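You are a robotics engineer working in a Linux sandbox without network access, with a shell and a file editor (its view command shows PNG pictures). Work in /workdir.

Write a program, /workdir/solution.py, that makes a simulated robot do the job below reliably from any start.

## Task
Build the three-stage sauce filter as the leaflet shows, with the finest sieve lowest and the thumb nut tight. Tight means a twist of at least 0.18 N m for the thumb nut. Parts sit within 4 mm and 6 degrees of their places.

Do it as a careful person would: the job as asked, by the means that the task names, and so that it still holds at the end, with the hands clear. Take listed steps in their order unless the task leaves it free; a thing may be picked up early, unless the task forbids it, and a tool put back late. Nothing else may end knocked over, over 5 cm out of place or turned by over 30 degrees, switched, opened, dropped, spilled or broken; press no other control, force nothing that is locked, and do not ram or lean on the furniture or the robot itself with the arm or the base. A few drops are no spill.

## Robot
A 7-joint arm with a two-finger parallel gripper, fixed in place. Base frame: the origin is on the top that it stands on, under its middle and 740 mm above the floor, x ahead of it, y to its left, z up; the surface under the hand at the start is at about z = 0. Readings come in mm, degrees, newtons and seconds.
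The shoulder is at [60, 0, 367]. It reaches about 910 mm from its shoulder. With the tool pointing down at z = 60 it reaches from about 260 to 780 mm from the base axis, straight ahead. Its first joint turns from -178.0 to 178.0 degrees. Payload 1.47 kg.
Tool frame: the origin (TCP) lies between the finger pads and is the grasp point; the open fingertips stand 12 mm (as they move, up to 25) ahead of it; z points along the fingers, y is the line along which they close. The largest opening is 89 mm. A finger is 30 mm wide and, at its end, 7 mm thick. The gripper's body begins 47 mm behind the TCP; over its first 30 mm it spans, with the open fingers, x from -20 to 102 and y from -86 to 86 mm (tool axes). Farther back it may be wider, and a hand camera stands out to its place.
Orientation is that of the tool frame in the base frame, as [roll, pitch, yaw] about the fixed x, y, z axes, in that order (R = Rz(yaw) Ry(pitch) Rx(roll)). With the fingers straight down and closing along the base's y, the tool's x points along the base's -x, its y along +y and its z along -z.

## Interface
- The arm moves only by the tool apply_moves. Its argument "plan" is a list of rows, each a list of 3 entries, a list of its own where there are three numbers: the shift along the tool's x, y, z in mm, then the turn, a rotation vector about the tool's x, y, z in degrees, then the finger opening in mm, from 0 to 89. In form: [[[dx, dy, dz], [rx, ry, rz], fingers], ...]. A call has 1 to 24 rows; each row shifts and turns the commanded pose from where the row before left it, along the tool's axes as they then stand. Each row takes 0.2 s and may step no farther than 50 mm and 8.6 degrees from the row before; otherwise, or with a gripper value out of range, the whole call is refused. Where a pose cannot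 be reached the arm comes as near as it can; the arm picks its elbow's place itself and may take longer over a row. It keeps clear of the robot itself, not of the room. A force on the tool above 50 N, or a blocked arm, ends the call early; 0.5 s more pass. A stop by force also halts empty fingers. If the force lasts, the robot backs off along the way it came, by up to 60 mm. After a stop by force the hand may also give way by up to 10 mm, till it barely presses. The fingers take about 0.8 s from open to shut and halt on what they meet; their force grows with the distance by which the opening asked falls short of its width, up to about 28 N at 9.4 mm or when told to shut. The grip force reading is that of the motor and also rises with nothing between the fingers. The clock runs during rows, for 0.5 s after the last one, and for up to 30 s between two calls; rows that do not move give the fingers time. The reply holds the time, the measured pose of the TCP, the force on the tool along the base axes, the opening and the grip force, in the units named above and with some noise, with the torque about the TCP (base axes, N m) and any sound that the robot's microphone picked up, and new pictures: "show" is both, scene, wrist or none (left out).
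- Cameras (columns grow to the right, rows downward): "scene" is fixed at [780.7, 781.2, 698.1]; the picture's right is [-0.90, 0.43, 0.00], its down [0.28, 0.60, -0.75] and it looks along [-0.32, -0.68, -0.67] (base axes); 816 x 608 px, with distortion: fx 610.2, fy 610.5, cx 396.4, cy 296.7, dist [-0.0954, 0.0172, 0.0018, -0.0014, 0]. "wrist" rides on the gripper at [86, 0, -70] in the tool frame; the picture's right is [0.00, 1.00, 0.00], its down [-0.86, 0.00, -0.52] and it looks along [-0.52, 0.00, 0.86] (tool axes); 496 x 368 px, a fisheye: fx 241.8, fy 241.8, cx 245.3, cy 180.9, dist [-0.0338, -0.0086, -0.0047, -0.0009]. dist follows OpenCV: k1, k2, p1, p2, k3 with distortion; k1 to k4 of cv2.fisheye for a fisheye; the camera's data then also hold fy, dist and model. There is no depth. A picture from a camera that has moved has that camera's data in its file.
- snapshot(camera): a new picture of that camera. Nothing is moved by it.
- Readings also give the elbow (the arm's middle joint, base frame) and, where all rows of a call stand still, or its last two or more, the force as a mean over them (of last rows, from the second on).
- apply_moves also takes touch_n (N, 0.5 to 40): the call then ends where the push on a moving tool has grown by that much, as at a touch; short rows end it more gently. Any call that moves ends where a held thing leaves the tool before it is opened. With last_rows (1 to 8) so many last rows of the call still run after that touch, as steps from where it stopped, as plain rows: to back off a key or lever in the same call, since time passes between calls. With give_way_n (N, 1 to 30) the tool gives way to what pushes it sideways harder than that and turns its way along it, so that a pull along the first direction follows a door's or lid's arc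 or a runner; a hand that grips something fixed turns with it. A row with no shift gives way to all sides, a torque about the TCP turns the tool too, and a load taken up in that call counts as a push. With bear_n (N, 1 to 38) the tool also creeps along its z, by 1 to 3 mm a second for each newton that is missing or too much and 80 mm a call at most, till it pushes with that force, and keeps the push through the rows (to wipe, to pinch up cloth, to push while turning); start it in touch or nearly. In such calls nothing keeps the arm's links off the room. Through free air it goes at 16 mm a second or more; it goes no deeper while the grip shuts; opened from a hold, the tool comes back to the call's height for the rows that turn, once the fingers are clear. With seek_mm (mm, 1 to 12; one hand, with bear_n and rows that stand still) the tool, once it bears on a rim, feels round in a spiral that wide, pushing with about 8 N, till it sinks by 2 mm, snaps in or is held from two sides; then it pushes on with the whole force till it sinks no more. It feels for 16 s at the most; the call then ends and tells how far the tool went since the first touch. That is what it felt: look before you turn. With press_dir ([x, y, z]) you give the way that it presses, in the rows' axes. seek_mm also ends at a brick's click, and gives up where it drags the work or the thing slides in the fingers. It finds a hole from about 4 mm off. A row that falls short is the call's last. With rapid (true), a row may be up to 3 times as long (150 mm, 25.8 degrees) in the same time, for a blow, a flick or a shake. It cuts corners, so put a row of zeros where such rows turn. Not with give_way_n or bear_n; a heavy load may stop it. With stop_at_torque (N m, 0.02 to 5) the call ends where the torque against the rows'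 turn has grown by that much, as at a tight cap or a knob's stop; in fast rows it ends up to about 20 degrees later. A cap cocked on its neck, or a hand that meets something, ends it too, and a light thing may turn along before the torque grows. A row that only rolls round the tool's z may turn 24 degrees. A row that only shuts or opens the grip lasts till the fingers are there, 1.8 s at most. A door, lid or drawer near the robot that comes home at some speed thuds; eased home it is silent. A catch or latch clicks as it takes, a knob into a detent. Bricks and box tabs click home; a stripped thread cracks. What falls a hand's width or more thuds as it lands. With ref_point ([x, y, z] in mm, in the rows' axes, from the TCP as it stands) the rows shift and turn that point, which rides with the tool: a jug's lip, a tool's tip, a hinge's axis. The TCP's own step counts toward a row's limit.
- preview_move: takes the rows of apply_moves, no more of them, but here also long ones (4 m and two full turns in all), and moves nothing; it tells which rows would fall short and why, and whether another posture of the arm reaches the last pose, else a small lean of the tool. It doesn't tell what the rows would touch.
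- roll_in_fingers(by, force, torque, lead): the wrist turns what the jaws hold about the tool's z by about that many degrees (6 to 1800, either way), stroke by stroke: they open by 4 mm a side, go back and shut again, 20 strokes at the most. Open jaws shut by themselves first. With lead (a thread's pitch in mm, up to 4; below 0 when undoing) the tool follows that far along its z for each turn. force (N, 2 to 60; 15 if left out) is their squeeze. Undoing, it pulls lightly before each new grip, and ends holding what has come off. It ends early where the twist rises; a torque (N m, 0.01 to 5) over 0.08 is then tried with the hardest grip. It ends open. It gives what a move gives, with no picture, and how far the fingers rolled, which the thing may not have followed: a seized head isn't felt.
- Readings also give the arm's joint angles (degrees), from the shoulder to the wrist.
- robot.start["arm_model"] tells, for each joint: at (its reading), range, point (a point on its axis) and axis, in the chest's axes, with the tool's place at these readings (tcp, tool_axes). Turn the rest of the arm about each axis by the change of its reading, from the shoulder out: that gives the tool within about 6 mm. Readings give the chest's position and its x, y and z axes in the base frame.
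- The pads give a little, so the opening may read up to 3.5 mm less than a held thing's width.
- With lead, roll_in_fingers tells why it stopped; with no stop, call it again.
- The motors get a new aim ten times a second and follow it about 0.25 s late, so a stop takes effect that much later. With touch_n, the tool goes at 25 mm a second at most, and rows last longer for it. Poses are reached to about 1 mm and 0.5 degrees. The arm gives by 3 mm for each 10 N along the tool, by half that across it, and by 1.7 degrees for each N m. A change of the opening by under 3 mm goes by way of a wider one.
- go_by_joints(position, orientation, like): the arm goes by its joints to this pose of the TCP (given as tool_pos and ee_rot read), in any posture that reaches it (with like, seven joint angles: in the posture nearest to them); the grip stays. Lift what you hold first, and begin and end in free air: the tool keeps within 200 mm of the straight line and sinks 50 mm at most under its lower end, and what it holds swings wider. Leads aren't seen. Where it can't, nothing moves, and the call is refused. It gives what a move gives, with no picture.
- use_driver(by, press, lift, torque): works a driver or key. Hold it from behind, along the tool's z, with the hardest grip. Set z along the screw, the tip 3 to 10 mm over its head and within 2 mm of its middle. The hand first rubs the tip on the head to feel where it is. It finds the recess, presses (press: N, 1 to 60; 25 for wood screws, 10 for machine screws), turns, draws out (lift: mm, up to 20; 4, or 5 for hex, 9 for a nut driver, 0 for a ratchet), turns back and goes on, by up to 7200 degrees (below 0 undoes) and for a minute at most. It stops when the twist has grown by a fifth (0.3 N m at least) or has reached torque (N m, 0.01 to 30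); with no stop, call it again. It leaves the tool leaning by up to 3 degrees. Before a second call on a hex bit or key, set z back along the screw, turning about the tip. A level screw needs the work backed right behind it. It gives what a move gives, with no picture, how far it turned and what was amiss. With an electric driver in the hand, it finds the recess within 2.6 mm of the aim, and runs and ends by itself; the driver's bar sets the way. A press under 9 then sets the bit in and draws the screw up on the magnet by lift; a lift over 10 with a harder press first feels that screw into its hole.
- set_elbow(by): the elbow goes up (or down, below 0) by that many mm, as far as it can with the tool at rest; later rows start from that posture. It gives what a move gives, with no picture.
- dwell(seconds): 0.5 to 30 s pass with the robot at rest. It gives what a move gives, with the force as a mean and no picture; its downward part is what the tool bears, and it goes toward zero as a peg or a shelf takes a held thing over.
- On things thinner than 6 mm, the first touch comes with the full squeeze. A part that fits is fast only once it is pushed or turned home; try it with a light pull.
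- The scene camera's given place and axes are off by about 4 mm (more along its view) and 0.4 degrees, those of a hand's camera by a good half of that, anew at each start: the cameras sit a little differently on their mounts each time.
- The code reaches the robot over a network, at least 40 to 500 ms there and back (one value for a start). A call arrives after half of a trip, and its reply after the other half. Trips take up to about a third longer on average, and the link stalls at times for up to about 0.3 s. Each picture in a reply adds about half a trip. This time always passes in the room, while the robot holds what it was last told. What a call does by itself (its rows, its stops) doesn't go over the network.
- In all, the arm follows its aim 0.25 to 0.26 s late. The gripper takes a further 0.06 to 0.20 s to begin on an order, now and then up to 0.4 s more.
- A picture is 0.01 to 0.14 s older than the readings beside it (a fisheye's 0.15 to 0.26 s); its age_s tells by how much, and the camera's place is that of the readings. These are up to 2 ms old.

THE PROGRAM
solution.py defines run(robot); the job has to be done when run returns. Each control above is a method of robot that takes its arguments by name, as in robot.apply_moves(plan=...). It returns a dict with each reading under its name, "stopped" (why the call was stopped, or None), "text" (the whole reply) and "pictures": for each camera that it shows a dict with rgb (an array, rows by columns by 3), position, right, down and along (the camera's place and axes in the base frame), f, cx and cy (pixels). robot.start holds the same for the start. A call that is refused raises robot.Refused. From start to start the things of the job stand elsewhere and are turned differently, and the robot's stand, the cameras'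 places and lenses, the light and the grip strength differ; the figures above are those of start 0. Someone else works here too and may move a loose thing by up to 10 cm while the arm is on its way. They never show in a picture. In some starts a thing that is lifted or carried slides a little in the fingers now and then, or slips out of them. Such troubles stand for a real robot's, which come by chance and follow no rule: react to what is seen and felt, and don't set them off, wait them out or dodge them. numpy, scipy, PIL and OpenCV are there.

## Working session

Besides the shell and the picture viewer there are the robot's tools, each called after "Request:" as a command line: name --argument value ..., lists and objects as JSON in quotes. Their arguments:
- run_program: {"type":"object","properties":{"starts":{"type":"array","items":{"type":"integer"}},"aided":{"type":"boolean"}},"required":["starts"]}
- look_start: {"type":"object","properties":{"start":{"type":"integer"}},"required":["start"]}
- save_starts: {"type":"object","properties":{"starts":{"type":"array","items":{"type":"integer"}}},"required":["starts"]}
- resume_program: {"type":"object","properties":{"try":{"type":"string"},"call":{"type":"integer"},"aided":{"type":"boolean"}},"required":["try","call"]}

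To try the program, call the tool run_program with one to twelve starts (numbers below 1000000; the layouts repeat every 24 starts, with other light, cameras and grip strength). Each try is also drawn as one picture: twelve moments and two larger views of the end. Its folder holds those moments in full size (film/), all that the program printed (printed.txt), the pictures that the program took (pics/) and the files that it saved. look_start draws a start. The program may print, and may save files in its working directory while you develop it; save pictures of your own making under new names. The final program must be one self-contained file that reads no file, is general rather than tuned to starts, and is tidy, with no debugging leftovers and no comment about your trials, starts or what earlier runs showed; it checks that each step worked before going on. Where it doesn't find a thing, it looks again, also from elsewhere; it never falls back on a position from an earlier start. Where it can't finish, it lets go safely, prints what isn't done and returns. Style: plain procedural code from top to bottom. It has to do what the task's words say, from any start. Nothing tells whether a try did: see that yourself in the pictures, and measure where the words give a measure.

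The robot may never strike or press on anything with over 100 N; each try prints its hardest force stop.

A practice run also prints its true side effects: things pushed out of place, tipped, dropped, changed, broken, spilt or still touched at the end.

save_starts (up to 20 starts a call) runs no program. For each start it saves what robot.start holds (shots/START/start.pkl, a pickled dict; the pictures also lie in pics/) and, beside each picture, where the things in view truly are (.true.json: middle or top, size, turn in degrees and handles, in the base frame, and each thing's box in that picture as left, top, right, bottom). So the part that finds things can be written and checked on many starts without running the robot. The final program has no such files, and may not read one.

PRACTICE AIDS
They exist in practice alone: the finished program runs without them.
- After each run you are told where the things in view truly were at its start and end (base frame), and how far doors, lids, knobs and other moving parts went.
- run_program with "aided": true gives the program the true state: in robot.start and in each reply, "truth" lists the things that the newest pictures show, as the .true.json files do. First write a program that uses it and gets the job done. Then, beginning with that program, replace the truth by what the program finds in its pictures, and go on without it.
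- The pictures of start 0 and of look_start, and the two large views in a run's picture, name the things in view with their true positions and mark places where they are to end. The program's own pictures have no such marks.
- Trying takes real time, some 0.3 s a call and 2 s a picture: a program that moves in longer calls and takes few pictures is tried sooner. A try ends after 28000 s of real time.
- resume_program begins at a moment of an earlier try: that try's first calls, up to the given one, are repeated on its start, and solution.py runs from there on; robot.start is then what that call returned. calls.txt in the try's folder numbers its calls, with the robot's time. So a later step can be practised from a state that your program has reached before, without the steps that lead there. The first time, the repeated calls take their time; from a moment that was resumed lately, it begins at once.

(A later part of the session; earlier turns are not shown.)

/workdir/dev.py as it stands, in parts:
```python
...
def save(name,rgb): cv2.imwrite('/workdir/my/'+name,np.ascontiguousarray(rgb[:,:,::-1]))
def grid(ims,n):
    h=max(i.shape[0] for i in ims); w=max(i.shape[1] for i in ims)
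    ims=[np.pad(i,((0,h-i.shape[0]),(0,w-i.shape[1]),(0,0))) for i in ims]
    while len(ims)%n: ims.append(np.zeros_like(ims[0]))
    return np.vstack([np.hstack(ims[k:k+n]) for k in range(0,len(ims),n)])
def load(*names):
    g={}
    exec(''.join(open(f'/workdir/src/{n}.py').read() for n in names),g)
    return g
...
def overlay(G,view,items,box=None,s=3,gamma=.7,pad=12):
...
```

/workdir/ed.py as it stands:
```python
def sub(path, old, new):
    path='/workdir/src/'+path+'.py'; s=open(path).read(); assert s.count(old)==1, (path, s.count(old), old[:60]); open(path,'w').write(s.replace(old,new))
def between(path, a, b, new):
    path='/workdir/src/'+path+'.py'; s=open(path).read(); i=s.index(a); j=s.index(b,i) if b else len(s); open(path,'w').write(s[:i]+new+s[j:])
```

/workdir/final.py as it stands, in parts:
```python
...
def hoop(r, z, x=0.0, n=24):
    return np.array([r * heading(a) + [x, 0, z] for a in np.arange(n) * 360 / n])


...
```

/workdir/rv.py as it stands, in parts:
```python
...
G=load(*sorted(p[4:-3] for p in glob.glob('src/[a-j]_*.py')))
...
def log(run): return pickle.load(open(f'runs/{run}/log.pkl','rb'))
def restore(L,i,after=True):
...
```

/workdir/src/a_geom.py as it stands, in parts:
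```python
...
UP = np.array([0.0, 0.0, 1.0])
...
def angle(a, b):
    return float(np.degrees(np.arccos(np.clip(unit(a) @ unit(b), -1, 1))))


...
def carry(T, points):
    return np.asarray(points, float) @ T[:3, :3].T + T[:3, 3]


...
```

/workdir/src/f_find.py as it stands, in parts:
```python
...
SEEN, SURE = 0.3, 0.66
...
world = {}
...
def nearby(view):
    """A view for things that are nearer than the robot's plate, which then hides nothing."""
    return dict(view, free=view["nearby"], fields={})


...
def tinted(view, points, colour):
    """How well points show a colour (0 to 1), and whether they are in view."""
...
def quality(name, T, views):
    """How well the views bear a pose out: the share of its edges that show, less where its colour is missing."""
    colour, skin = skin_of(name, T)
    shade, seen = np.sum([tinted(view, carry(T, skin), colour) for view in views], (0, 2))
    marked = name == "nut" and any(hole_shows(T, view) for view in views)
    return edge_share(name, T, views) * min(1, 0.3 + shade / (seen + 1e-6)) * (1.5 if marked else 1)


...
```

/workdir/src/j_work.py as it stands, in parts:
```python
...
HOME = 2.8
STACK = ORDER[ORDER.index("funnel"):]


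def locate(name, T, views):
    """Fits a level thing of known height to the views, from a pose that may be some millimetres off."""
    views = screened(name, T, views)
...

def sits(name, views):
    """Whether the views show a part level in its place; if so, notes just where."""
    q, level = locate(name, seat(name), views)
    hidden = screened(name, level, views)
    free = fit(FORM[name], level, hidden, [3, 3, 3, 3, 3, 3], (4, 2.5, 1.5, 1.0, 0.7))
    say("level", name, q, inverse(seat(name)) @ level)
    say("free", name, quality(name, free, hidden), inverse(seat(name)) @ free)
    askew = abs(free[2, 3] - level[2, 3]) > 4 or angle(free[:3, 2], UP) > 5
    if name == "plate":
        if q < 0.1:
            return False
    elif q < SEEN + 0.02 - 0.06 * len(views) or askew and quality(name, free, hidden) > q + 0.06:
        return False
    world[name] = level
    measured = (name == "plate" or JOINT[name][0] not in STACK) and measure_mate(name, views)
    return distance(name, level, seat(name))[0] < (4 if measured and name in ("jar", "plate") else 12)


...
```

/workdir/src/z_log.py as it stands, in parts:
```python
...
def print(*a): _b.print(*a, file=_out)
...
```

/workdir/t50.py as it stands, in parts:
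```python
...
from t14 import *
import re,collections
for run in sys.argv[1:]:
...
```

```bash
cd /workdir && cat src/h_move.py src/i_survey.py; cat rv.py rv2.py src/z_log.py src/y_test.py
```

```text
# ---------------------------------------------------------------- moving

class Slipped(Exception):
    """The part has left the fingers."""


def take_note(reply, aim):
    """Keeps the newest readings and the commanded pose; tells whether a move got to its end."""
    arrived = not reply["stopped"] and not any("out of reach" in key for key in reply)
    hand["reply"], hand["aim"] = reply, aim if arrived else pose_of(reply)
    name = hand["part"]
    if name:
        world[name] = pose_of(reply) @ inverse(hand["grip"])
        if "left the tool" in (reply["stopped"] or "") or reply["opening"] < width(name, hand["grip"]) - 7:
            hand["part"] = None
            raise Slipped
    return arrived


def tool():
    return pose_of(hand["reply"])


def joints_now():
    return np.array(hand["reply"]["joint angles"], float)


def follow(robot, poses, **options):
    """Sends the tool through a row of poses."""
    for k in range(0, len(poses), 24):
        way = [hand["aim"]] + poses[k:k + 24]
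        steps = [inverse(a) @ b for a, b in zip(way, way[1:])]
        rows = [[step[:3, 3].round(3).tolist(), rotvec(step[:3, :3]).round(3).tolist(), hand["opening"]] for step in steps]
        if not take_note(robot.apply_moves(plan=rows, **options), way[-1]):
            return False
    return True


def line(start, goal, step):
    """Poses along the straight way from one pose to another."""
    shift, spin = goal[:3, 3] - start[:3, 3], rotvec(start[:3, :3].T @ goal[:3, :3])
    n = int(np.ceil(max(np.linalg.norm(shift) / step, np.linalg.norm(spin) / 6, 1)))
    return [frame(start[:3, :3] @ turn(spin, np.linalg.norm(spin) * k / n), start[:3, 3] + shift * k / n)
            for k in range(1, n + 1)]


def slide(robot, goal, step=30, **options):
    return follow(robot, line(hand["aim"], goal, step), **options)


def set_fingers(robot, opening):
    hand["opening"] = float(opening)
    follow(robot, [hand["aim"]])


def look(robot, goal=None, show="wrist"):
    """Goes straight to a pose if one is given, comes to rest and gives the cameras' views."""
    if goal is None or not follow(robot, line(hand["aim"], goal, 10) + [goal] * 2, show=show, touch_n=5):
        follow(robot, [hand["aim"]], show=show)
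    return [wrist_view(hand["reply"])] + ([scene_view(hand["reply"])] if show == "both" else [])


def swing_to(robot, joints):
    """Takes the arm straight to a posture; where the robot finds no way by its joints, the tool is led there."""
    T = forward(joints)[0][0]
    yaw = bearing(T[:3, 0])
    rest = turn(UP, -yaw) @ T[:3, :3]
    angles = np.r_[np.degrees([np.arctan2(-rest[1, 2], rest[1, 1]), np.arctan2(-rest[2, 0], rest[0, 0])]), yaw]
    try:
        return take_note(robot.go_by_joints(position=T[:3, 3].tolist(), orientation=angles.tolist(),
                                            like=joints.tolist()), T)
    except robot.Refused:
        way = forward(np.linspace(joints_now(), joints, int(np.abs(joints - joints_now()).max() / 3) + 2))[0]
        return follow(robot, [pose for a, b in zip([hand["aim"], *way[1:]], way[1:]) for pose in line(a, b, 40)])


def travel(robot, joints):
    """Takes the arm to a posture, over and round whatever is in between; tells whether it got there."""
    way = route(joints_now(), joints)
    return way is not None and all(swing_to(robot, q) for q in way)


def rise_to(robot, height):
    """Lifts the tool straight up to a height."""
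    return hand["aim"][2, 3] >= height or slide(robot, shifted(hand["aim"], (height - hand["aim"][2, 3]) * UP))


def press(robot, force, poses, **options):
    """Goes through a row of poses while pushing straight down with a force."""
    follow(robot, poses, bear_n=force, press_dir=(-hand["aim"][2, :3]).tolist(), **options)
    hand["aim"] = tool()


# ---------------------------------------------------------------- looking over the table

fitted = []


class Stuck(Exception):
    """The job can't go on."""


def view_from_above(robot, place, away, height, show="wrist"):
    """Looks down on a place from a height, with the camera on the side that a direction points to."""
    out = (place - arm["shoulder"]) * [1, 1, 0]
    position = arm["shoulder"] * [1, 1, 0] + unit(out) * np.clip(np.linalg.norm(out), 300, 600) + height * UP
    joints, _ = posture(frame(turn(UP, bearing(away)) @ DOWNWARD, position), joints_now())
    if joints is not None:
        travel(robot, joints)
    return look(robot, show=show)


def strip():
    """The part of the table that the things lie on."""
    return world["stand"] @ frame(p=[50, 0, 0]), (300, 500)


def far_side():
    """The direction across the strip that points away from the robot."""
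    across = world["stand"][:3, 0]
    return across * np.sign(across @ (strip()[0][:3, 3] - arm["shoulder"]))


def remount(views, mount):
    views[0]["camera"]["mount"] = mount
    for view in views:
        view["T"] = view["told"] @ mount


def find(name, views, area, least=SEEN):
    """Looks for a thing and notes where it is; tells whether it was found."""
    if name == "leaflet":
        sides = [strip()[0] @ frame(turn(UP, a)) @ frame(p=[190, 0, 0]) for a in (0, 180)]
        q, T = search_flat(name, views, sides, 170)
    elif "board" in name:
        q, T = search_flat(name, views, [strip()[0] @ frame(p=[0, 240 if "left" in name else -240, 0])], 70)
    else:
        q, T = search(name, views, area)
    say("find", name, q, T)
    if q > least:
        world[name] = T
    return q > least


def tune_cameras(views, scene):
    """Corrects both cameras' mounts by the things found so far."""
    names = [name for name in world if name in ORDER + ["stand"]]
    things = [[FORM[name], world[name], [5, 5, 2, 3, 3, 3] if name in ORDER else [5, 5, 0.3, 0.01, 0.01, 2]]
              for name in names]
    remount(views, calibrate(views, things + [[FINGER_EDGES, None, [1e-3] * 6]], [3, 3, 3, 0.2, 0.2, 0.2], (1.5, 1, 0.7)))
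    world.update({name: thing[1] for name, thing in zip(names, things)})
    things = [[FORM[name], world[name], [0.01] * 6] for name in names]
    remount([scene], calibrate([scene], things, [4, 4, 6, 0.4, 0.4, 0.4], (6, 4, 2.5, 1.5, 1, 0.7)))


def survey(robot):
    """Finds the stand, the leaflet, the boards and the parts."""
    first = wrist_view(robot.start)
    eye = scene_view(robot.start)["T"]
    centre = eye[:3, 3] - eye[:3, 2] * eye[2, 3] / eye[2, 2]
    rise_to(robot, 340)
    views = []
    for offset in (0, 40, -40):
        out = turn(UP, offset) @ ((centre - arm["shoulder"]) * [1, 1, 0])
        views += view_from_above(robot, arm["shoulder"] + out, out, 340)
        remount(views + [first], calibrate(views + [first], [[FINGER_EDGES, None, [1e-3] * 6]], [3, 3, 3, 0.2, 0.2, 0.2],
                                           (6, 4, 2.5, 1.5, 1, 0.7)))
        learn_table(views + [first], centre)
        if find("stand", views, (frame(p=centre), (300, 300)), 0.35):
            break
    else:
        raise Stuck("the stand was not found")
    views, scenes = [], []
    along = np.cross(UP, far_side())
    for offset in np.array([1, 0, -1]) * np.copysign(270, along @ (tool()[:3, 3] - strip()[0][:3, 3])):
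        wrist, scene = view_from_above(robot, strip()[0][:3, 3] + offset * along, far_side(), 310, "both")
        views.append(wrist)
        scenes.append(scene)
    scene = max(scenes, key=lambda view: view["free"].mean())
    learn_table(views, strip()[0][:3, 3])
    learn_table([scene], strip()[0][:3, 3])
    find("stand", views, (world["stand"], (200, 200)))
    for name in ("blue", "yellow", "red", "sleeve", "arm", "lid", "plate"):
        find(name, views, strip())
    tune_cameras(views, scene)
    for name in ("leaflet", "left board", "right board"):
        find(name, views + [scene], None, 0.15)
    across = [world[name][:3, 0] for name in ("stand", "leaflet", "left board", "right board") if name in world]
    skew = np.median([(bearing(way) - bearing(far_side()) + 90) % 180 - 90 for way in across])
    table["middle"] = frame(turn(UP, bearing(far_side()) + skew), strip()[0][:3, 3])
    find("holder", views, strip(), 0.4)
    for name in ("nut", "funnel", "cup", "jar"):
        if find(name, views + [scene], strip()) and name == "funnel":
            world.setdefault("holder", frame(p=world["funnel"][:3, 3] * [1, 1, 0] + 10 * UP))
    for name in ORDER:
        if name in world:
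            world[name] = refit(name, world[name], views)[1]
    for name in ORDER:
        if name not in world:
            hunt(robot, name)


def hunt(robot, name):
    """Looks for a part from several sides, first round about where it last was and then all over the table.
    The longer the search, the fainter a find may be. Tells whether there was one."""
    along, place = np.cross(UP, far_side()), strip()[0][:3, 3]
    rounds = [(place - back * far_side(), (250, 0, -250), height, swivel, (strip()[0], size)) for back, height, swivel, size
              in ((0, 310, 0, (300, 500)), (90, 290, 35, (300, 500)), (170, 360, -35, (450, 650)))]
    if name in world:
        place = carry(world.pop(name), centre(name)) * [1, 1, 0]
        rounds.insert(0, (place, (80, -80), 270, 0, (frame(p=place), (200, 200))))
    rise_to(robot, 270)
    hand["opening"], best = 89.0, (0.0, None, None)
    for k, (place, offsets, height, swivel, area) in enumerate(rounds):
        away, side = turn(UP, swivel) @ far_side(), np.copysign(1, along @ (tool()[:3, 3] - place))
        views, scenes = zip(*[view_from_above(robot, place + side * offset * along, away, height, "both") for offset in offsets])
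        views += (max(scenes, key=lambda view: sample(view["free"], project(view, spots(place, 200, 15))).mean()),)
        best = max(best, (*search(name, views, area), views), key=lambda one: one[0])
        say("hunt", name, best[0], best[1])
        if best[0] > SEEN - 0.035 * k:
            world[name] = refit(name, *best[1:])[1]
            watch(views, name)
            return True
    return False


def move_filter(shift):
    """Notes that the stand has moved, with all that is on it."""
    for name in ["stand"] + fitted:
        world[name] = shift @ world[name]


def find_stand_again(robot):
    """Looks for the stand round about where it was, from several sides."""
    rise_to(robot, 340)
    for swivel in (0, 70, -70):
        away = turn(UP, swivel) @ far_side()
        views = view_from_above(robot, strip()[0][:3, 3] - 60 * away, away, 340, "both")
        held = {hand["part"]: world[hand["part"]]} if hand["part"] else {}
        q, T = search_flat("stand", [without(view, held) for view in views], [world["stand"]], 130)
        say("again", "stand", q, T)
        if q > SEEN - 0.05:
            return move_filter(T @ inverse(world["stand"]))
    raise Stuck("the stand is no longer to be seen")


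def track(name, views, reach):
    """Brings a loose thing's pose up to date, looking so far round about where it may have moved or turned over.
    Tells whether it shows."""
    q, T = refit(name, world[name], views)
    say("track", name, q, T)
    if q < SEEN + 0.1 or name in fallen or name == "nut":
        if name not in ORDER:
            other_q, other = search_flat(name, screened(name, T, views), [world[name]], reach)
        else:
            other_q, other = search(name, views, (frame(p=carry(world[name], middle(name)) * [1, 1, 0]), (reach, reach)))
        say("   search", name, other_q, other)
        if other_q > q + (0.12 if q > SEEN + 0.1 and name != "nut" else 0.04):
            q, T = max((q, T), refit(name, other, views), key=lambda one: one[0])
    if q > SEEN - 0.04 and name == "stand":
        move_filter(T @ inverse(world[name]))
    elif q > SEEN - 0.04:
        world[name] = T
    return q > SEEN - 0.04


def watch(views, target):
    """Checks that the other loose things in view are still where they were."""
    for name, T in list(world.items()):
        if name not in [target, "holder"] + fitted and "board" not in name:
            hidden = screened(name, T, views)
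            if in_view(name, T, hidden) > 0.6 and max(quality(name, settle(name, T, [view]), [view]) for view in hidden) < 0.22:
                track(name, views, 130)
# view logged wrist pictures with the state the program had just after: rv.py run call:names ...
from dev import *
import glob
G=load(*sorted(p[4:-3] for p in glob.glob('src/[a-j]_*.py')))
G['say']=lambda *a:None
def log(run): return pickle.load(open(f'runs/{run}/log.pkl','rb'))
def restore(L,i,after=True):
    st=L[min(i+1,len(L)-1) if after else i][3]
    G['learn_arm'](L[0][2])
    for k in ('world','cameras','hand'): G[k].clear(); G[k].update(st[k])
    G['fallen'].clear(); G['fallen'].update(st.get('fallen',())); G['table'].clear(); G['table'].update(st.get('table',{}))
    if 'table' not in st and 'leaflet' in G['world']:
        fs=G['far_side'](); skew=np.median([(bearing(G['world'][n][:3,0])-bearing(fs)+90)%180-90 for n in ("stand","leaflet","left board","right board") if n in G['world']])
        G['table']['middle']=frame(turn(UP,bearing(fs)+skew),G['strip']()[0][:3,3])
    G['fitted'][:]=st['fitted']; G['hand']['reply']=L[i][2]
def tile(L,i,names,cam='wrist',size=400,pad=25):
    restore(L,i); v=G[cam+'_view'](L[i][2])
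    items=[(G['FORM'][n],G['world'][n]) for n in names if n in G['world']]
    im=overlay(G,v,items,s=size,pad=pad) if items else cv2.resize(v['rgb'],None,fx=size/v['rgb'].shape[1],fy=size/v['rgb'].shape[1],interpolation=cv2.INTER_AREA)
    cv2.putText(im,str(i),(2,12),0,.45,(255,255,0)); return im
if __name__=='__main__':
    ims=[]
    for a in sys.argv[1:]:
        if '_start' in a: L=log(a); continue
        p=(a+'::').split(':'); ims.append(tile(L,int(p[0]),p[1].split(','),'scene' if p[2] else 'wrist'))
    save('rv.png',grid(ims,min(4,len(ims))))
# like rv.py, but raw crop beside the overlay
from rv import *
ims=[]
for a in sys.argv[1:]:
    if '_start' in a: L=log(a); continue
    p=(a+'::').split(':'); i=int(p[0]); restore(L,i); v=G['scene_view' if p[2] else 'wrist_view'](L[i][2])
    items=[(G['FORM'][n],G['world'][n]) for n in p[1].split(',')]
    uv=np.vstack([G['edges_in'](dict(v,free=v['free']*0+1),f,T)[1] for f,T in items]); c=(uv.min(0)+uv.max(0))/2; k=np.ptp(uv,axis=0).max()/2+10
    box=tuple(np.maximum(np.r_[c-k,c+k],0).astype(int))
    ims.append(np.vstack([overlay(G,v,[],box=box,s=260,gamma=.5),overlay(G,v,items,box=box,s=260,gamma=.5)]))
save('rv.png',grid(ims,min(6,len(ims))))


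# ---- development only: record every call
import pickle as _pickle, time as _time, traceback as _tb, copy as _copy
_run = run
_L = []
def say(tag, name, q, T):
    s = "" if T is None else f"{np.round(T[:3, 3], 1).tolist()} tilt {angle(T[:3, 2], UP):.1f}@{bearing(T[:3, 2]):.0f} yaw {bearing(T[:3, 0]):.1f}"
    print(f"#{len(_L[0].log) - 1} t{hand['reply']['time_s']:.0f} {tag} {name} {q:.2f} {s}")
class _Logged:
    def __init__(self, robot):
        self._r = robot; self.start = robot.start; self.Refused = robot.Refused; self.log = [("start", {}, robot.start, None)]
    def __getattr__(self, name):
        f = getattr(self._r, name)
        def call(**kw):
            if hand['reply']['time_s'] > 1700: raise RuntimeError('watchdog')
            st = _copy.deepcopy({"world": world, "table": table, "fallen": fallen, "cameras": cameras, "fitted": fitted, "hand": {k: v for k, v in hand.items() if k != "reply"}})
            try: r = f(**kw)
            except self.Refused as e:
                self.log.append((name, kw, {"refused": str(e)}, st)); print("REFUSED", name, e); raise
            self.log.append((name, kw, r, st))
            if r.get("stopped") or "heard" in r or "out of reach" in r["text"]:
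                print(f"#{len(self.log) - 1}  !", str(r.get("stopped")).split(";")[0].replace("the force on the tool changed by as much as was asked", "touch"), [(k, v) for k, v in r.items() if "heard" in k or "reach" in k], r.get("contact_force"))
            return r
        return call
import io as _io, builtins as _b
_out = _io.StringIO()
def print(*a): _b.print(*a, file=_out)
def run(robot):
    _L.append(_Logged(robot))
    try: _run(_L[0])
    except Exception: print(_tb.format_exc()[-900:])
    finally:
        _pickle.dump(_L[0].log, open("log.pkl", "wb")); open("out.txt", "w").write(_out.getvalue())
        _b.print("cpu", round(_time.process_time(), 1), "fitted", len(fitted), "|".join(l for l in _out.getvalue().splitlines() if l[:1] not in "#{")[-500:])
_survey=survey
def _drop(robot,name,tilt):
    take(robot,name,False)
    tried=[]
    for _ in range(4):
        tried.append(free_spot(name,tried))
        for h in (60,110,160,200,240):
            R=turn([0,1,0],0); best=(np.inf,None)
            for a in range(0,360,20):
                T=frame(turn(UP,a)@np.diag([1.,-1,-1])@turn([0,1,0],tilt),tried[-1]+h*UP)
                q,c=posture(T,joints_now())
                if q is not None and c<best[0] and posture_room(q)>20: best=(c,q)
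            if best[0]<14 and travel(robot,best[1]):
                world[name]=tool()@inverse(hand['grip']); hand['part']=None; set_fingers(robot,89); robot.dwell(seconds=1.5); say('DROP',name,tilt,world[name])
                q,_=posture(frame(swing(tool()[:3,2],-UP)@tool()[:3,:3],tool()[:3,3]*[1,1,0]+260*UP),joints_now())
                if q is not None: travel(robot,q)
                raise Slipped
    put_aside(robot,name,0)
def survey(robot):
    _survey(robot)
    rng=np.random.default_rng(int(robot.start['pictures']['scene']['f']*1000))
    names=rng.choice(['jar','jar','sleeve','nut','funnel','funnel','blue','yellow','red','cup','cup','plate','plate','lid','lid','arm'],5,replace=False)
    for name in list(dict.fromkeys(map(str,names)))[:4]:
        try: _drop(robot,name,int(rng.choice([20,40] if name=='arm' else [30,60,90,105,115])))
        except Slipped:
            slipped(robot,name); in_place(robot,name)
```

```bash
cd /workdir && cat > t57.py <<'E'
from rv import *
L=log('020_start158')
for i in range(274,len(L)):
    r=L[i][2]; print(i,L[i][0],r.get('tool_pos'),r.get('ee_rot'),r.get('opening'),r.get('stopped'),list(r.get('pictures',{})))
E
python t57.py; python rv2.py 020_start158 269:plate,cup 280:lid 282:lid
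```

```text
274 apply_moves [467.3, 405.6, 37.7] [179.9, 0.0, 14.8] 40.1 None []
275 apply_moves [467.4, 405.7, 37.9] [179.9, 0.0, 14.8] 19.7 None []
276 apply_moves [465.7, 406.7, 127.7] [179.9, 0.0, 14.8] 19.7 None []
277 go_by_joints [455.7, 396.3, 260.0] [179.9, 0.0, 14.8] 19.7 None []
278 go_by_joints [480.5, 147.3, 274.0] [-179.7, 0.3, -67.4] 0.0 the held thing left the tool; the commanded pose is now the measured one []
279 apply_moves [480.5, 146.7, 333.3] [-179.6, 0.3, -67.3] 0.0 None []
280 apply_moves [480.7, 147.0, 333.9] [-179.6, 0.3, -67.3] 88.4 None ['wrist']
281 go_by_joints [478.9, 141.5, 300.3] [-179.8, 0.2, 2.6] 88.4 None []
282 apply_moves [478.7, 141.6, 300.3] [-179.8, 0.2, 2.5] 88.4 None ['wrist']
283 apply_moves [479.2, 143.0, 340.6] [-179.8, 0.2, 2.6] 88.4 None []
```

View /workdir/my/rv.png

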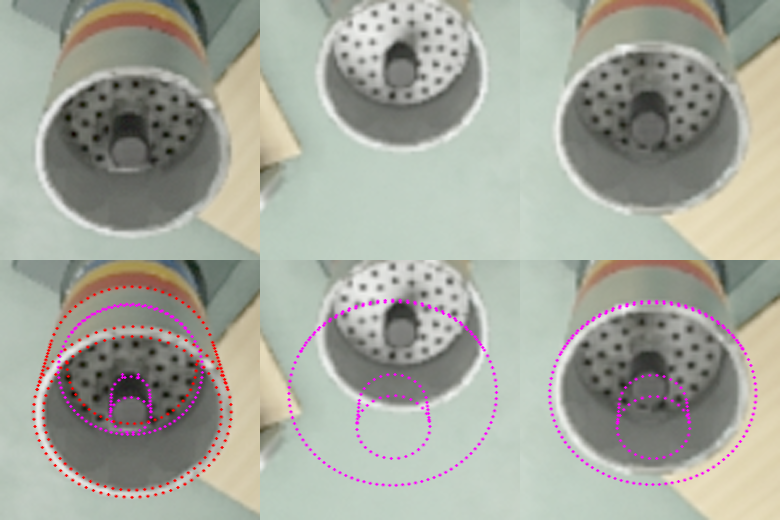

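```bash
cd /workdir && cat > t58.py <<'E'
# in-place check with the part present (true) and absent (picture after the part before)
from rv import *
import re,collections
ORDER=G['ORDER']
rows=[]
for run in sys.argv[1:]:
    L=log(run); txt=open(f'runs/{run}/out.txt').read()
    seen={}
    for m in re.finditer(r'#(\d+) t\d+ level (\w+)',txt): seen[m[2]]=int(m[1])
    for k,name in enumerate(ORDER):
        for tag,src in (('on',name),('off',ORDER[k-1] if k else None)):
            if src not in seen: continue
            i=seen[src]; restore(L,i)
            if 'pictures' not in L[i][2] or 'wrist' not in L[i][2]['pictures']: continue
            if tag=='on':
                if name in G['fitted']: G['fitted'].remove(name)
            elif src not in G['fitted']: continue
            v=[G['wrist_view'](L[i][2])]
            q,level=G['locate'](name,G['seat'](name),v)
            rows.append((run,name,tag,i,q,G['distance'](name,level,G['seat'](name))[0]))
pickle.dump(rows,open(f'/tmp/t58_{os.getpid()}.pkl','wb'))
E
rm -f /tmp/t58_*; cat par.sh; sed -i 's/^import re,collections/import re,collections,os/' t58.py; time ./par.sh t58.py $(ls runs | grep -E '^0(17|18|19|20)_') | tail -5
cat > t59.py <<'E'
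import pickle,glob,numpy as np
rows=sum((pickle.load(open(f,'rb')) for f in glob.glob('/tmp/t58_*.pkl')),[])
for n in ["jar", "sleeve", "arm", "nut", "funnel", "blue", "yellow", "red", "cup", "plate", "lid"]:
    for tag in ('on','off'):
        q=np.array([r[4] for r in rows if r[1]==n and r[2]==tag])
        if len(q): print(n,tag,len(q),np.round(np.sort(q)[[0,1,2,len(q)//2,-3,-2,-1]],2))
E
python t59.py
```

```text
#!/bin/bash
# par.sh script args... : two procs
cd /workdir; export OMP_NUM_THREADS=1 OPENBLAS_NUM_THREADS=1; s=$1; shift; a=(); b=(); i=0; for x in "$@"; do if ((i++%2)); then a+=($x); else b+=($x); fi; done
python $s "${a[@]}" > o1.txt 2>&1 & python $s "${b[@]}" > o2.txt 2>&1; wait; cat o2.txt o1.txt
jar on 46 [0.37 0.37 0.38 0.43 0.5  0.51 0.52]
sleeve on 45 [0.32 0.34 0.34 0.43 0.53 0.59 0.65]
sleeve off 46 [0.01 0.02 0.02 0.07 0.17 0.17 0.21]
arm on 45 [0.29 0.35 0.35 0.5  0.6  0.61 0.63]
arm off 45 [0.05 0.05 0.06 0.09 0.13 0.13 0.16]
nut on 44 [0.33 0.35 0.37 0.43 0.49 0.5  0.51]
nut off 45 [0.04 0.04 0.04 0.07 0.17 0.17 0.2 ]
funnel on 44 [0.41 0.42 0.44 0.53 0.65 0.68 0.69]
funnel off 44 [0.17 0.17 0.17 0.22 0.24 0.24 0.25]
blue on 44 [0.36 0.39 0.39 0.46 0.52 0.53 0.53]
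blue off 44 [0.07 0.07 0.07 0.08 0.1  0.1  0.11]
yellow on 44 [0.41 0.43 0.43 0.49 0.54 0.54 0.55]
yellow off 44 [0.03 0.04 0.04 0.06 0.08 0.08 0.09]
red on 44 [0.39 0.39 0.4  0.45 0.51 0.53 0.53]
red off 44 [0.04 0.05 0.05 0.06 0.07 0.07 0.07]
cup on 43 [0.44 0.45 0.49 0.57 0.66 0.7  0.7 ]
cup off 44 [0.06 0.07 0.07 0.1  0.14 0.14 0.15]
plate on 41 [0.12 0.17 0.19 0.3  0.42 0.43 0.46]
plate off 43 [0.04 0.04 0.04 0.09 0.25 0.3  0.32]
lid on 41 [0.25 0.4  0.5  0.62 0.7  0.71 0.72]
lid off 41 [0.15 0.15 0.16 0.23 0.28 0.28 0.3 ]
real	1m19.230s
user	2m4.117s
sys	0m20.539s
```

```bash
cd /workdir && cat > t60.py <<'E'
from rv import *
rows=sum((pickle.load(open(f,'rb')) for f in glob.glob('/tmp/t58_*.pkl')),[])
on=sorted([r for r in rows if r[1]=='plate' and r[2]=='on'],key=lambda r:r[4])[:6]
off=sorted([r for r in rows if r[1]=='plate' and r[2]=='off'],key=lambda r:-r[4])[:6]
ims=[]
for r in on+off:
    L=log(r[0]); i=r[3]; restore(L,i); v=G['wrist_view'](L[i][2])
    uv=G['edges_in'](dict(v,free=v['free']*0+1),G['FORM']['cup'],G['seat']('cup'))[1]; c=(uv.min(0)+uv.max(0))/2; k=np.ptp(uv,axis=0).max()/2+4
    im=overlay(G,v,[],box=tuple(np.maximum(np.r_[c-k,c+k],0).astype(int)),s=200,gamma=.7)
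    cv2.putText(im,f'{r[0][-3:]} {r[2]} {r[4]:.2f}',(2,12),0,.45,(255,255,0)); ims.append(im)
save('rv.png',grid(ims,6))
E
python t60.py
```

```text
(no output)
```

View /workdir/my/rv.png

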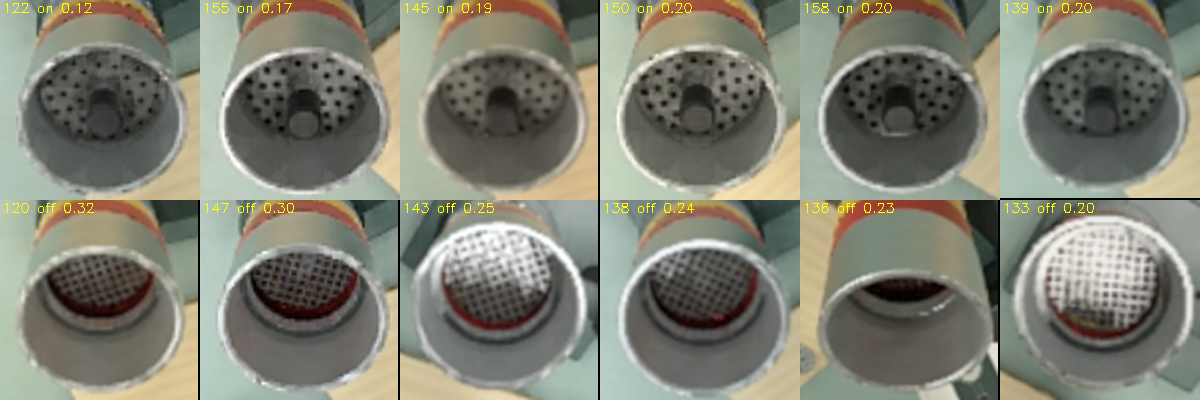

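```bash
cd /workdir && grep -E "level " runs/01[3-9]_*/out.txt runs/020*/out.txt | awk '{q=$5+0; if ($4!="plate" && q<0.33) print $1,$4,$5}' | sed 's/runs\///; s/\/out.txt//' | paste -sd'|'
cat > t61.py <<'E'
from rv import *
rows=sum((pickle.load(open(f,'rb')) for f in glob.glob('/tmp/t58_*.pkl')),[])
out={'on':[],'off':[],'jar':[]}
for r in rows:
    if r[1]!='plate': continue
    L=log(r[0]); i=r[3]; restore(L,i); v=G['wrist_view'](L[i][2])
    mouth=np.vstack([G['hoop'](k,42.9,n=4*k) for k in range(2,23)])
    s,seen=G['tinted'](G['nearby'](v),G['carry'](G['world']['cup'],mouth),'red')
    out[r[2]].append(s.sum()/max(seen.sum(),1))
    if r[2]=='on':
        for i in [k for k in range(1,14) if 'wrist' in L[k][2].get('pictures',{})][-2:-1]:
            restore(L,12); v=G['wrist_view'](L[i][2]); out['jar'].append(G['locate']('jar',G['seat']('jar'),[v])[0])
for k,v in out.items(): print(k,np.round(np.sort(v),3).tolist())
E
python t61.py
```

```text
013_start29:#41 sleeve 0.26|013_start29:#56 arm 0.24|013_start29:#59 arm 0.32|013_start32:#186 cup 0.20|013_start32:#189 cup 0.19|014_start51:#56 arm 0.32|014_start54:#54 arm 0.31|015_start74:#40 sleeve 0.31|015_start75:#71 arm 0.30|015_start80:#59 arm 0.29|016_start103:#176 sleeve 0.30|017_start125:#56 arm 0.23|017_start126:#58 arm 0.30|017_start127:#45 sleeve 0.32|018_start135:#129 blue 0.10|018_start135:#132 blue 0.06|018_start140:#58 arm 0.30|018_start140:#61 arm 0.32|018_start140:#96 arm 0.27|018_start140:#99 arm 0.32|019_start147:#55 arm 0.29|019_start149:#56 arm 0.23|020_start156:#108 sleeve 0.29|020_start157:#214 nut 0.31|020_start158:#280 lid 0.25|020_start158:#282 lid 0.25
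on [0.0, 0.0, 0.0, 0.0, 0.0, 0.0, 0.0, 0.0, 0.0, 0.0, 0.0, 0.0, 0.0, 0.0, 0.0, 0.0, 0.0, 0.0, 0.0, 0.0, 0.0, 0.0, 0.0, 0.0, 0.0, 0.0, 0.0, 0.0, 0.0, 0.0, 0.0, 0.0, 0.0, 0.0, 0.0, 0.0, 0.0, 0.0, 0.0, 0.0, 0.001]
off [0.0, 0.001, 0.012, 0.018, 0.018, 0.02, 0.026, 0.03, 0.031, 0.033, 0.034, 0.035, 0.036, 0.038, 0.039, 0.04, 0.04, 0.041, 0.043, 0.045, 0.05, 0.055, 0.055, 0.057, 0.059, 0.06, 0.064, 0.065, 0.067, 0.068, 0.069, 0.071, 0.072, 0.073, 0.073, 0.075, 0.081, 0.084, 0.084, 0.088, 0.09, 0.092, 0.093]
jar [0.0, 0.0, 0.0, 0.0, 0.0, 0.0, 0.0, 0.0, 0.0, 0.0, 0.0, 0.0, 0.0, 0.039, 0.069, 0.074, 0.092, 0.095, 0.096, 0.096, 0.109, 0.109, 0.112, 0.113, 0.114, 0.116, 0.127, 0.133, 0.139, 0.139, 0.146, 0.147, 0.152, 0.168, 0.173, 0.175, 0.181, 0.182, 0.209, 0.212, 0.244]
```

```bash
cd /workdir && cp -r src src_bak6 && python - <<'E'
from ed import *
sub('j_work','''def sits(name, views):
''','''def sieve_shows(view):
    """Whether the top sieve's red rim shows through the cup, which the splash plate would hide."""
    mouth = np.vstack([hoop(r, 43, n=4 * r) for r in range(2, 23)])
    return tinted(nearby(view), carry(world["cup"], mouth), "red")[0].mean() > 0.005


def sits(name, views):
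''')
sub('j_work','''    askew = abs(free[2, 3] - level[2, 3]) > 4 or angle(free[:3, 2], UP) > 5
    if name == "plate":
        if q < 0.1:
            return False
    elif q < SEEN + 0.02 - 0.06 * len(views) or askew and quality(name, free, hidden) > q + 0.06:
        return False
''','''    askew = abs(free[2, 3] - level[2, 3]) > 4 or angle(free[:3, 2], UP) > 5
    amiss = any(map(sieve_shows, views)) if name == "plate" else askew and quality(name, free, hidden) > q + 0.06
    if amiss or q < LEAST_IN_PLACE.get(name, 0.24):
        return False
''')
sub('j_work','''STACK = ORDER[ORDER.index("funnel"):]
''','''STACK = ORDER[ORDER.index("funnel"):]

# The quality that a part must show in its place: more where the rim of its bare mate looks like it.
LEAST_IN_PLACE = {"jar": 0.28, "funnel": 0.33, "plate": 0.1, "lid": 0.35}
''')
E
cat src/g_plan.py
```

```text
# ---------------------------------------------------------------- planning

# Each part's mate, where it ends along the mate's x axis, its height in the end, and how far it goes in.
JOINT = {
    "jar": ("stand", SEAT, 13, 4), "sleeve": ("stand", 0, 13, 116), "arm": ("stand", 0, 95, 34), "nut": ("arm", 0, 121, 8),
    "funnel": ("arm", SEAT, 69, 34), "blue": ("funnel", 0, 114, 7), "yellow": ("blue", 0, 132, 7),
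    "red": ("yellow", 0, 150, 7), "cup": ("red", 0, 167.6, 7), "plate": ("cup", 0, 175.5, 35), "lid": ("cup", 0, 203.3, 7),
}

# Each part's width in the fingers, the height of the fingertips on it, how much higher they go when the hand leans,
# and how far the hand may lean as it fits the part.
GRIP = {
    "jar": (54, 20, 4, 60), "sleeve": (26.4, 52, 0, 60), "arm": (26, 9.5, 8, 40), "nut": (33, 6, 12, 0),
    "funnel": (58, 37, 12, 40), "blue": (58, 9.5, 8, 40), "yellow": (58, 9.5, 8, 40), "red": (58, 9.5, 8, 40),
    "cup": (58, 16, 4, 60), "plate": (13, 13, 0, 10), "lid": (20, 12.5, 14, 30),
}

# For a part that is taken from the side or from below: its greatest width, the height at which it has that,
# and the tilt at which it is put down on its way to being upright.
BELLY = {
    "jar": (54, 28, 90), "sleeve": (26.4, 41, 90), "arm": (26, 15, 0), "nut": (33, 16.5, 90), "funnel": (58, 43, 90),
    "blue": (58, 15.5, 90), "yellow": (58, 15.5, 90), "red": (58, 15.5, 90), "cup": (58, 25, 90),
    "plate": (49.5, 1.2, 40), "lid": (60, 8, 70),
}
HOVER = 90.0
hand = {"opening": 89.0, "part": None}


def skin_points(boxes, step):
    """Points all over some boxes."""
    points = []
    for box in boxes:
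        axes = [np.linspace(low, high, int(np.ceil((high - low) / step)) + 1) for low, high in box.T]
        grid = np.stack(np.meshgrid(*axes), -1).reshape(-1, 3)
        points.append(grid[box_gap(box, grid) > -0.01])
    return np.vstack(points)


PALM_POINTS = skin_points(PALM, 20)
SIZE = {name: np.linalg.norm(form["points"], axis=1).max() for name, form in FORM.items()}


@lru_cache(64)
def hand_points(opening):
    return np.vstack([skin_points(pads(opening), 7.5), skin_points(fingers(opening)[2:], 14), PALM_POINTS])


def room(points, skip=()):
    """The least distance of points from the table, the robot's base and all things but some; 40 at the most."""
    points = points.reshape(-1, 3)
    low, high = points.min(0), points.max(0)
    least = min(40, low[2] + 1, fixture_gap(points[::7]).min() - 5)
    if np.linalg.norm(np.clip([0, 40], low[:2], high[:2]) - [0, 40]) < 270:
        least = min(least, robot_gap(points).min() - 3)
    for name, T in world.items():
        reach = SIZE[name] + least + 5
        if least > 0 and name not in skip and np.linalg.norm(np.clip(T[:3, 3], low, high) - T[:3, 3]) < reach:
            offsets = points - T[:3, 3]
            near = points[np.einsum("ij,ij->i", offsets, offsets) < reach ** 2]
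            bore = -drum_gap(26, 9, 99, carry(inverse(T), near)) if name == "cup" else -np.inf
            least = min(least, np.maximum(gap(name, T, near), bore).min(initial=least))
    return least


def hand_room(poses, opening, skip):
    """The least distance of the hand, in some poses, from all things but some. The thin post is looked at on its own."""
    least = room(np.array([carry(T, hand_points(opening)) for T in poses]), skip)
    if "stand" in world:
        post = np.vstack([carry(inverse(T) @ world["stand"], np.outer(np.linspace(20, 122, 18), UP)) for T in poses])
        least = min(least, *(box_gap(box, post).min() - 7 for box in fingers(opening) + PALM))
    return least


def link_room(joints):
    """The least distance of the arm's links from the table and all that is round it."""
    links = forward(joints)[1].reshape(-1, 3)
    near = [gap(name, T, links).min() for name, T in world.items()
            if np.linalg.norm(links - T[:3, 3], axis=1).min() < SIZE[name] + 100]
    return min(links[:, 2].min(), fixture_gap(links).min(), *near) - 52


def posture(T, near, weight=1 / 150):
    """The best joint angles for a pose and their cost; None and infinity if it is out of reach."""
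    q = postures(T)
    if not len(q):
        return None, np.inf
    cost = strain(q) + (((q - near) * weight) ** 2).sum(1)
    return q[cost.argmin()], cost.min()


def landing(T, rise, near):
    """Joint angles from which the tool comes down to a pose by a rise, and their cost."""
    low, cost = posture(T, near, 1 / 200)
    if low is None:
        return None, np.inf
    high, more = posture(shifted(T, rise), low, 1 / 60)
    return high, (cost + more) / 2


def width(name, grip):
    """How wide a part is where a grip has it."""
    return (GRIP if grip[2, 2] < -0.42 else BELLY)[name][0]


def hold(name, azimuth, lean, higher, deeper):
    """The tool's pose in a part's axes for one way of holding it. A leaning hand may reach past the part's axis."""
    R = turn(UP, azimuth) @ DOWNWARD @ turn([0, 1, 0], lean)
    if abs(lean) <= 60:
        _, height, extra, _ = GRIP[name]
        tip = (height + higher + extra * abs(np.sin(np.radians(lean)))) * UP + deeper * R[:, 2] * [1, 1, 0]
    else:
        tip = BELLY[name][1] * UP + higher * R[:, 0] + deeper * R[:, 2]
    return frame(R, tip - fingertip(width(name, R)) * R[:, 2])


def depths(lean):
    """The choices for how high and how deep the fingers take a part, each with its cost."""
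    if abs(lean) > 60:
        return [(higher, deeper, abs(higher) / 8 + (9 - deeper) / 5) for higher in (0, 6, -6, 11, -11) for deeper in (9, 4, 0)]
    shallow = 2 * np.sin(np.radians(lean)) ** 2
    return [(0, 0, shallow), (3, 0, shallow + 1)] + [(0, 8, 0)] * (lean != 0) + [(0, -7, 8)] * (abs(lean) >= 40)


def way_in(T):
    """The direction, nearest to straight up, in which the open fingers pass a part."""
    return unit(UP - T[2, 1] * T[:3, 1])


def cramped(distance, least):
    return np.inf if distance < least else 6 / (distance - least + 1) - 6 / (41 - least)


def gape(name, grip):
    """The opening with which the fingers leave a part."""
    return width(name, grip) + (6 if name == "plate" else 10)


def approach(name, pose, grip):
    """What it costs to bring the open fingers down to a grip on a part, and how far to open them for it."""
    T, shut, best = pose @ grip, width(name, grip), (np.inf, None)
    for opening, least, cost in ((shut + 20, 2.5, 0), (shut + 8, 0.5, 5)):
        if cost < best[0]:
            way = [shifted(T, rise * way_in(T)) for rise in (0, 15, 35, 60, HOVER)]
            clear = min(hand_room(way, opening, [name]), hand_room([T], shut, [name]))
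            best = min(best, (cost + cramped(clear, least), opening), key=lambda one: one[0])
    return best


def place_cost(name, pose, grip, rise, near):
    """What it costs to bring a held part down to a pose; also gives the joint angles to start from."""
    joints, cost = landing(pose @ grip, rise * UP, near)
    if joints is None or link_room(joints) < 15:
        return np.inf, None
    way = [shifted(pose @ grip, z * UP) for z in np.linspace(0, max(rise, 60), 4)]
    return cost + cramped(hand_room(way, gape(name, grip), [name, "cup"] if name == "plate" else [name]), 1.5), joints


def best_place(name, grip, goal, rise, near):
    """The best way to turn a held part about the upright at a goal: cost, the part's pose, joint angles.
    A part that is laid on its side is to point so that the hand can stand it up afterwards."""
    turns = [0] if name == "arm" and rise > 40 else range(0, 360, 15)
    options, best = [], (np.inf, None, None)
    for T in (moved(goal, np.r_[0, 0, 0, 0, 0, a], carry(goal, centre(name))) for a in turns):
        again = frame(turn(UP, bearing(-T[:3, 2])) @ DOWNWARD @ turn([0, 1, 0], 55), T[:3, 3])
        later = landing(again, HOVER * UP, near)[1] if T[2, 2] < 0.1 else 0
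        options.append((landing(T @ grip, rise * UP, near)[1] + later, later, T))
    for least, later, T in sorted(options, key=lambda one: one[0]):
        if least >= best[0]:
            break
        cost, joints = place_cost(name, T, grip, rise, near)
        best = min(best, (cost + later, T, joints), key=lambda one: one[0])
    return best


def upright(name, T):
    """A round part's pose, turned so that its y axis is level."""
    if name == "arm" or abs(T[2, 2]) > 0.9999:
        return T
    y = unit(np.cross(UP, T[:3, 2]))
    return frame(np.array([np.cross(y, T[:3, 2]), y, T[:3, 2]]).T, T[:3, 3])


def seat(name):
    """Where a part belongs, going by its mate's pose."""
    mate, offset, height, depth = JOINT[name]
    mouth = carry(world[mate], [offset, 0, height + depth - world[mate][2, 3]])
    return frame(turn(UP, bearing(world["stand"][:3, 0])), [mouth[0], mouth[1], height])


def free_spot(name, tried=()):
    """A place on the table or a board, in easy reach and clear of everything, where a part can rest for a while."""
    size = np.linalg.norm(FORM[name]["points"] - centre(name), axis=1).max()
    places = carry(world["stand"], spots(np.array([50.0, 0, 0]), (190, 380), 15)).reshape(-1, 3)
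    edge, places[:, 2] = board_gap(places), floor_under(places)
    clear = np.min([gap(other, T, places + z * UP) for other, T in world.items() for z in (10, 40, 110)
                    if other != name and "board" not in other], 0) - size
    from_stack = np.linalg.norm(places - carry(world["stand"], [50, 0, 0]), axis=1)
    reach = np.linalg.norm(places - arm["shoulder"] * [1, 1, 0], axis=1)
    score = np.minimum(clear, 70) + np.minimum(clear - 12, 0) * 10 + np.minimum(from_stack, 190) / 3 - abs(reach - 450) / 4
    score -= 100 * ((edge > -size - 5) & (edge < size + 25)) + np.linalg.norm(places - world[name][:3, 3], axis=1) / 25
    for place in tried:
        score -= 200 * (np.linalg.norm(places - place, axis=1) < 100)
    if "leaflet" in world:
        score += np.minimum(gap("leaflet", world["leaflet"], places + 150 * UP), 220) / 5
    return places[score.argmax()]


def best_rest(name, grip, spot, tilt, near):
    """The best way to put a held part down on a spot, tilted so far toward where the hand would be upright."""
    R = turn(np.cross(UP, grip[:3, 2]), tilt)
    return best_place(name, grip, resting(name, R, centre(name), spot + (6 if tilt else 0) * UP), 40, near)


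def best_pick(name, spot, tilt, most_lean, near, banned):
    """The best way to take a part so that it can be put on a spot with a tilt or, with no spot, be fitted.
    Gives the cost, the part's pose, the tool's pose in the part's axes and the joint angles above it."""
    poses = [upright(name, world[name])]
    if name == "sleeve":
        poses.append(poses[0] @ frame(turn([0, 1, 0], 180), [0, 0, 82]))
    options = []
    for T in poses:
        for azimuth in range(0, 360, 90 if name == "arm" else 15):
            for lean in range(-most_lean, most_lean + 1, 10):
                tool = T @ hold(name, azimuth, lean, 0, -7)
                if tool[2, 2] < -0.35 and not any(np.abs(tool - old)[:3, :3].max() < 0.15 for old in banned):
                    cost = landing(tool, HOVER * way_in(tool), near)[1]
                    cost += ((abs(lean) - tilt) / 25) ** 2 + (angle(tool[:3, 2], -UP) / 35) ** 2 * (tilt > 0)
                    options += [(cost + more, T, (azimuth, lean, *depth)) for *depth, more in depths(lean)]
    best, places = (np.inf, None, None, None), {}
    for cost, T, way in sorted(options, key=lambda one: one[0]):
        if cost + min(places.values(), default=0) * 0.5 >= best[0] or cost > 25:
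            break
        grip = hold(name, *way)
        joints = landing(T @ grip, HOVER * way_in(T @ grip), near)[0]
        cost += np.inf if joints is None else approach(name, T, grip)[0]
        if cost < best[0]:
            key = way if name == "arm" else way[1:]
            if key not in places:
                places[key] = (best_place(name, grip, seat(name), JOINT[name][3] + 25, near) if spot is None else
                               best_rest(name, grip, spot, tilt, near))[0]
            cost += places[key] + cramped(link_room(joints), 12)
            best = min(best, (cost, T, grip, joints), key=lambda one: one[0])
    return best


def choose_pick(name, to_fit, near, banned):
    """The best way to take a part, and a tilt if it can't be fitted as it is then held. It is then to be put down
    somewhere else with that tilt: upright if it can be, or else on its side, or at the least as it lies."""
    best, rest = (np.inf, None, None, None), None
    if to_fit:
        best = best_pick(name, None, 0, GRIP[name][3], near, banned)
    lying, ways = angle(world[name][:3, 2], UP), [(0, 60, 8)]
    if lying > 45:
        ways.append((BELLY[name][2], 150, 24))
        ways += [(tilt, 170, 15 + tilt / 6) for tilt in TUMBLED.get(name, ()) if 100 < tilt < lying + 20]
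    for tilt, most_lean, detour in ways:
        if best[0] > detour + 3:
            cost, *plan = best_pick(name, free_spot(name), tilt, most_lean, near, banned)
            if cost + detour < best[0]:
                best, rest = (cost + detour, *plan), tilt
    return best, rest


def awkward_parts(near):
    """The parts that lie on the stand, or that will be hard to get at once the filter grows beside them."""
    now, names = dict(world), []
    for name in ORDER:
        if name in now:
            on_stand = gap("stand", now["stand"], carry(now[name], FORM[name]["points"])).min() < 8
            names += [name] if on_stand or choose_pick(name, True, near, [])[0][0] > 20 else []
        world[name] = seat(name)
    world.clear()
    world.update(now)
    return names


def posture_room(joints):
    """The least distance of the arm, the hand and what it holds from everything else."""
    T, name = forward(joints)[0][0], hand["part"]
    least = min(link_room(joints), hand_room([T], hand["reply"]["opening"], [name]))
    return min(least, room(carry(T @ inverse(hand["grip"]), FORM[name]["points"][::4]), [name])) if name else least


def leg_room(a, b, ends):
    """By how much a way that goes straight in the joints is clear. Less room is asked for near the ends of the route."""
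    q = np.linspace(a, b, int(np.abs(b - a)[:6].max() / 4 + abs(b - a)[6] / 15) + 3)
    poses = forward(q)[0]
    tcp = poses[:, :3, 3]
    stray = np.linalg.norm(tcp - np.linspace(tcp[0], tcp[-1], len(q)), axis=1).max()
    if tcp[:, 2].min() < min(tcp[0, 2], tcp[-1, 2]) - 40 or stray > 170:
        return -np.inf
    least = np.inf
    for joints, T in zip(q[1:], poses[1:]):
        wanted = min(25, *(clear - 3 + 0.15 * np.linalg.norm(T[:3, 3] - place) for place, clear in ends))
        least = min(least, posture_room(joints) - wanted)
        if least < -25:
            return -np.inf
    return least


def stopovers(q):
    """Postures near a given one, with the hand lifted, drawn toward the robot or turned more upright."""
    T = forward(q)[0][0]
    out = (T[:3, 3] - arm["shoulder"]) * [1, 1, 0]
    reach, found = np.linalg.norm(out), []
    for R in (T[:3, :3], swing(T[:3, 2], unit(T[:3, 2] - 2 * UP)) @ T[:3, :3]):
        for height in (190, 260, 330, 400):
            for most in (900, 560, 400):
                place = arm["shoulder"] * [1, 1, 0] + unit(out) * np.clip(reach, 270, most) + max(height, T[2, 3]) * UP
                joints, cost = posture(frame(R, place), q, 1 / 45)
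                if cost < 14 and all(np.abs(joints - other).max() > 4 for other in found + [q]):
                    found.append(joints)
    return found


def route(start, end):
    """The shortest row of postures that takes the arm to another one clear of everything, or else the clearest."""
    ends = [(forward(q)[0][0, :3, 3], posture_room(q)) for q in (start, end)]
    if leg_room(start, end, ends) >= 0:
        return [end]
    early, halfway, late = (stopovers(start + share * (end - start)) for share in (0, 0.5, 1))
    ways = [[]] + [[q] for q in early + halfway + late] + [[a, b] for a in early for b in halfway + late]
    ways += [[a, b] for a in halfway for b in late] + [[a, b, c] for a in early[::2] for b in halfway[::2] for c in late[::2]]
    ways.sort(key=lambda via: np.linalg.norm(np.diff([start, *via, end], axis=0)[:, :6], axis=1).sum() + 15 * len(via))
    legs, best = {}, (-np.inf, None)
    for via in ways:
        least = np.inf
        for a, b in zip([start, *via], [*via, end]):
            if least > best[0] and (id(a), id(b)) not in legs:
                legs[id(a), id(b)] = leg_room(a, b, ends)
            least = min(least, legs.get((id(a), id(b)), -np.inf))
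        best = max(best, (least, [*via, end]), key=lambda one: one[0])
        if best[0] >= 0 or len(legs) > 300:
            break
    say("route", "", best[0], None)
    return best[1]
```

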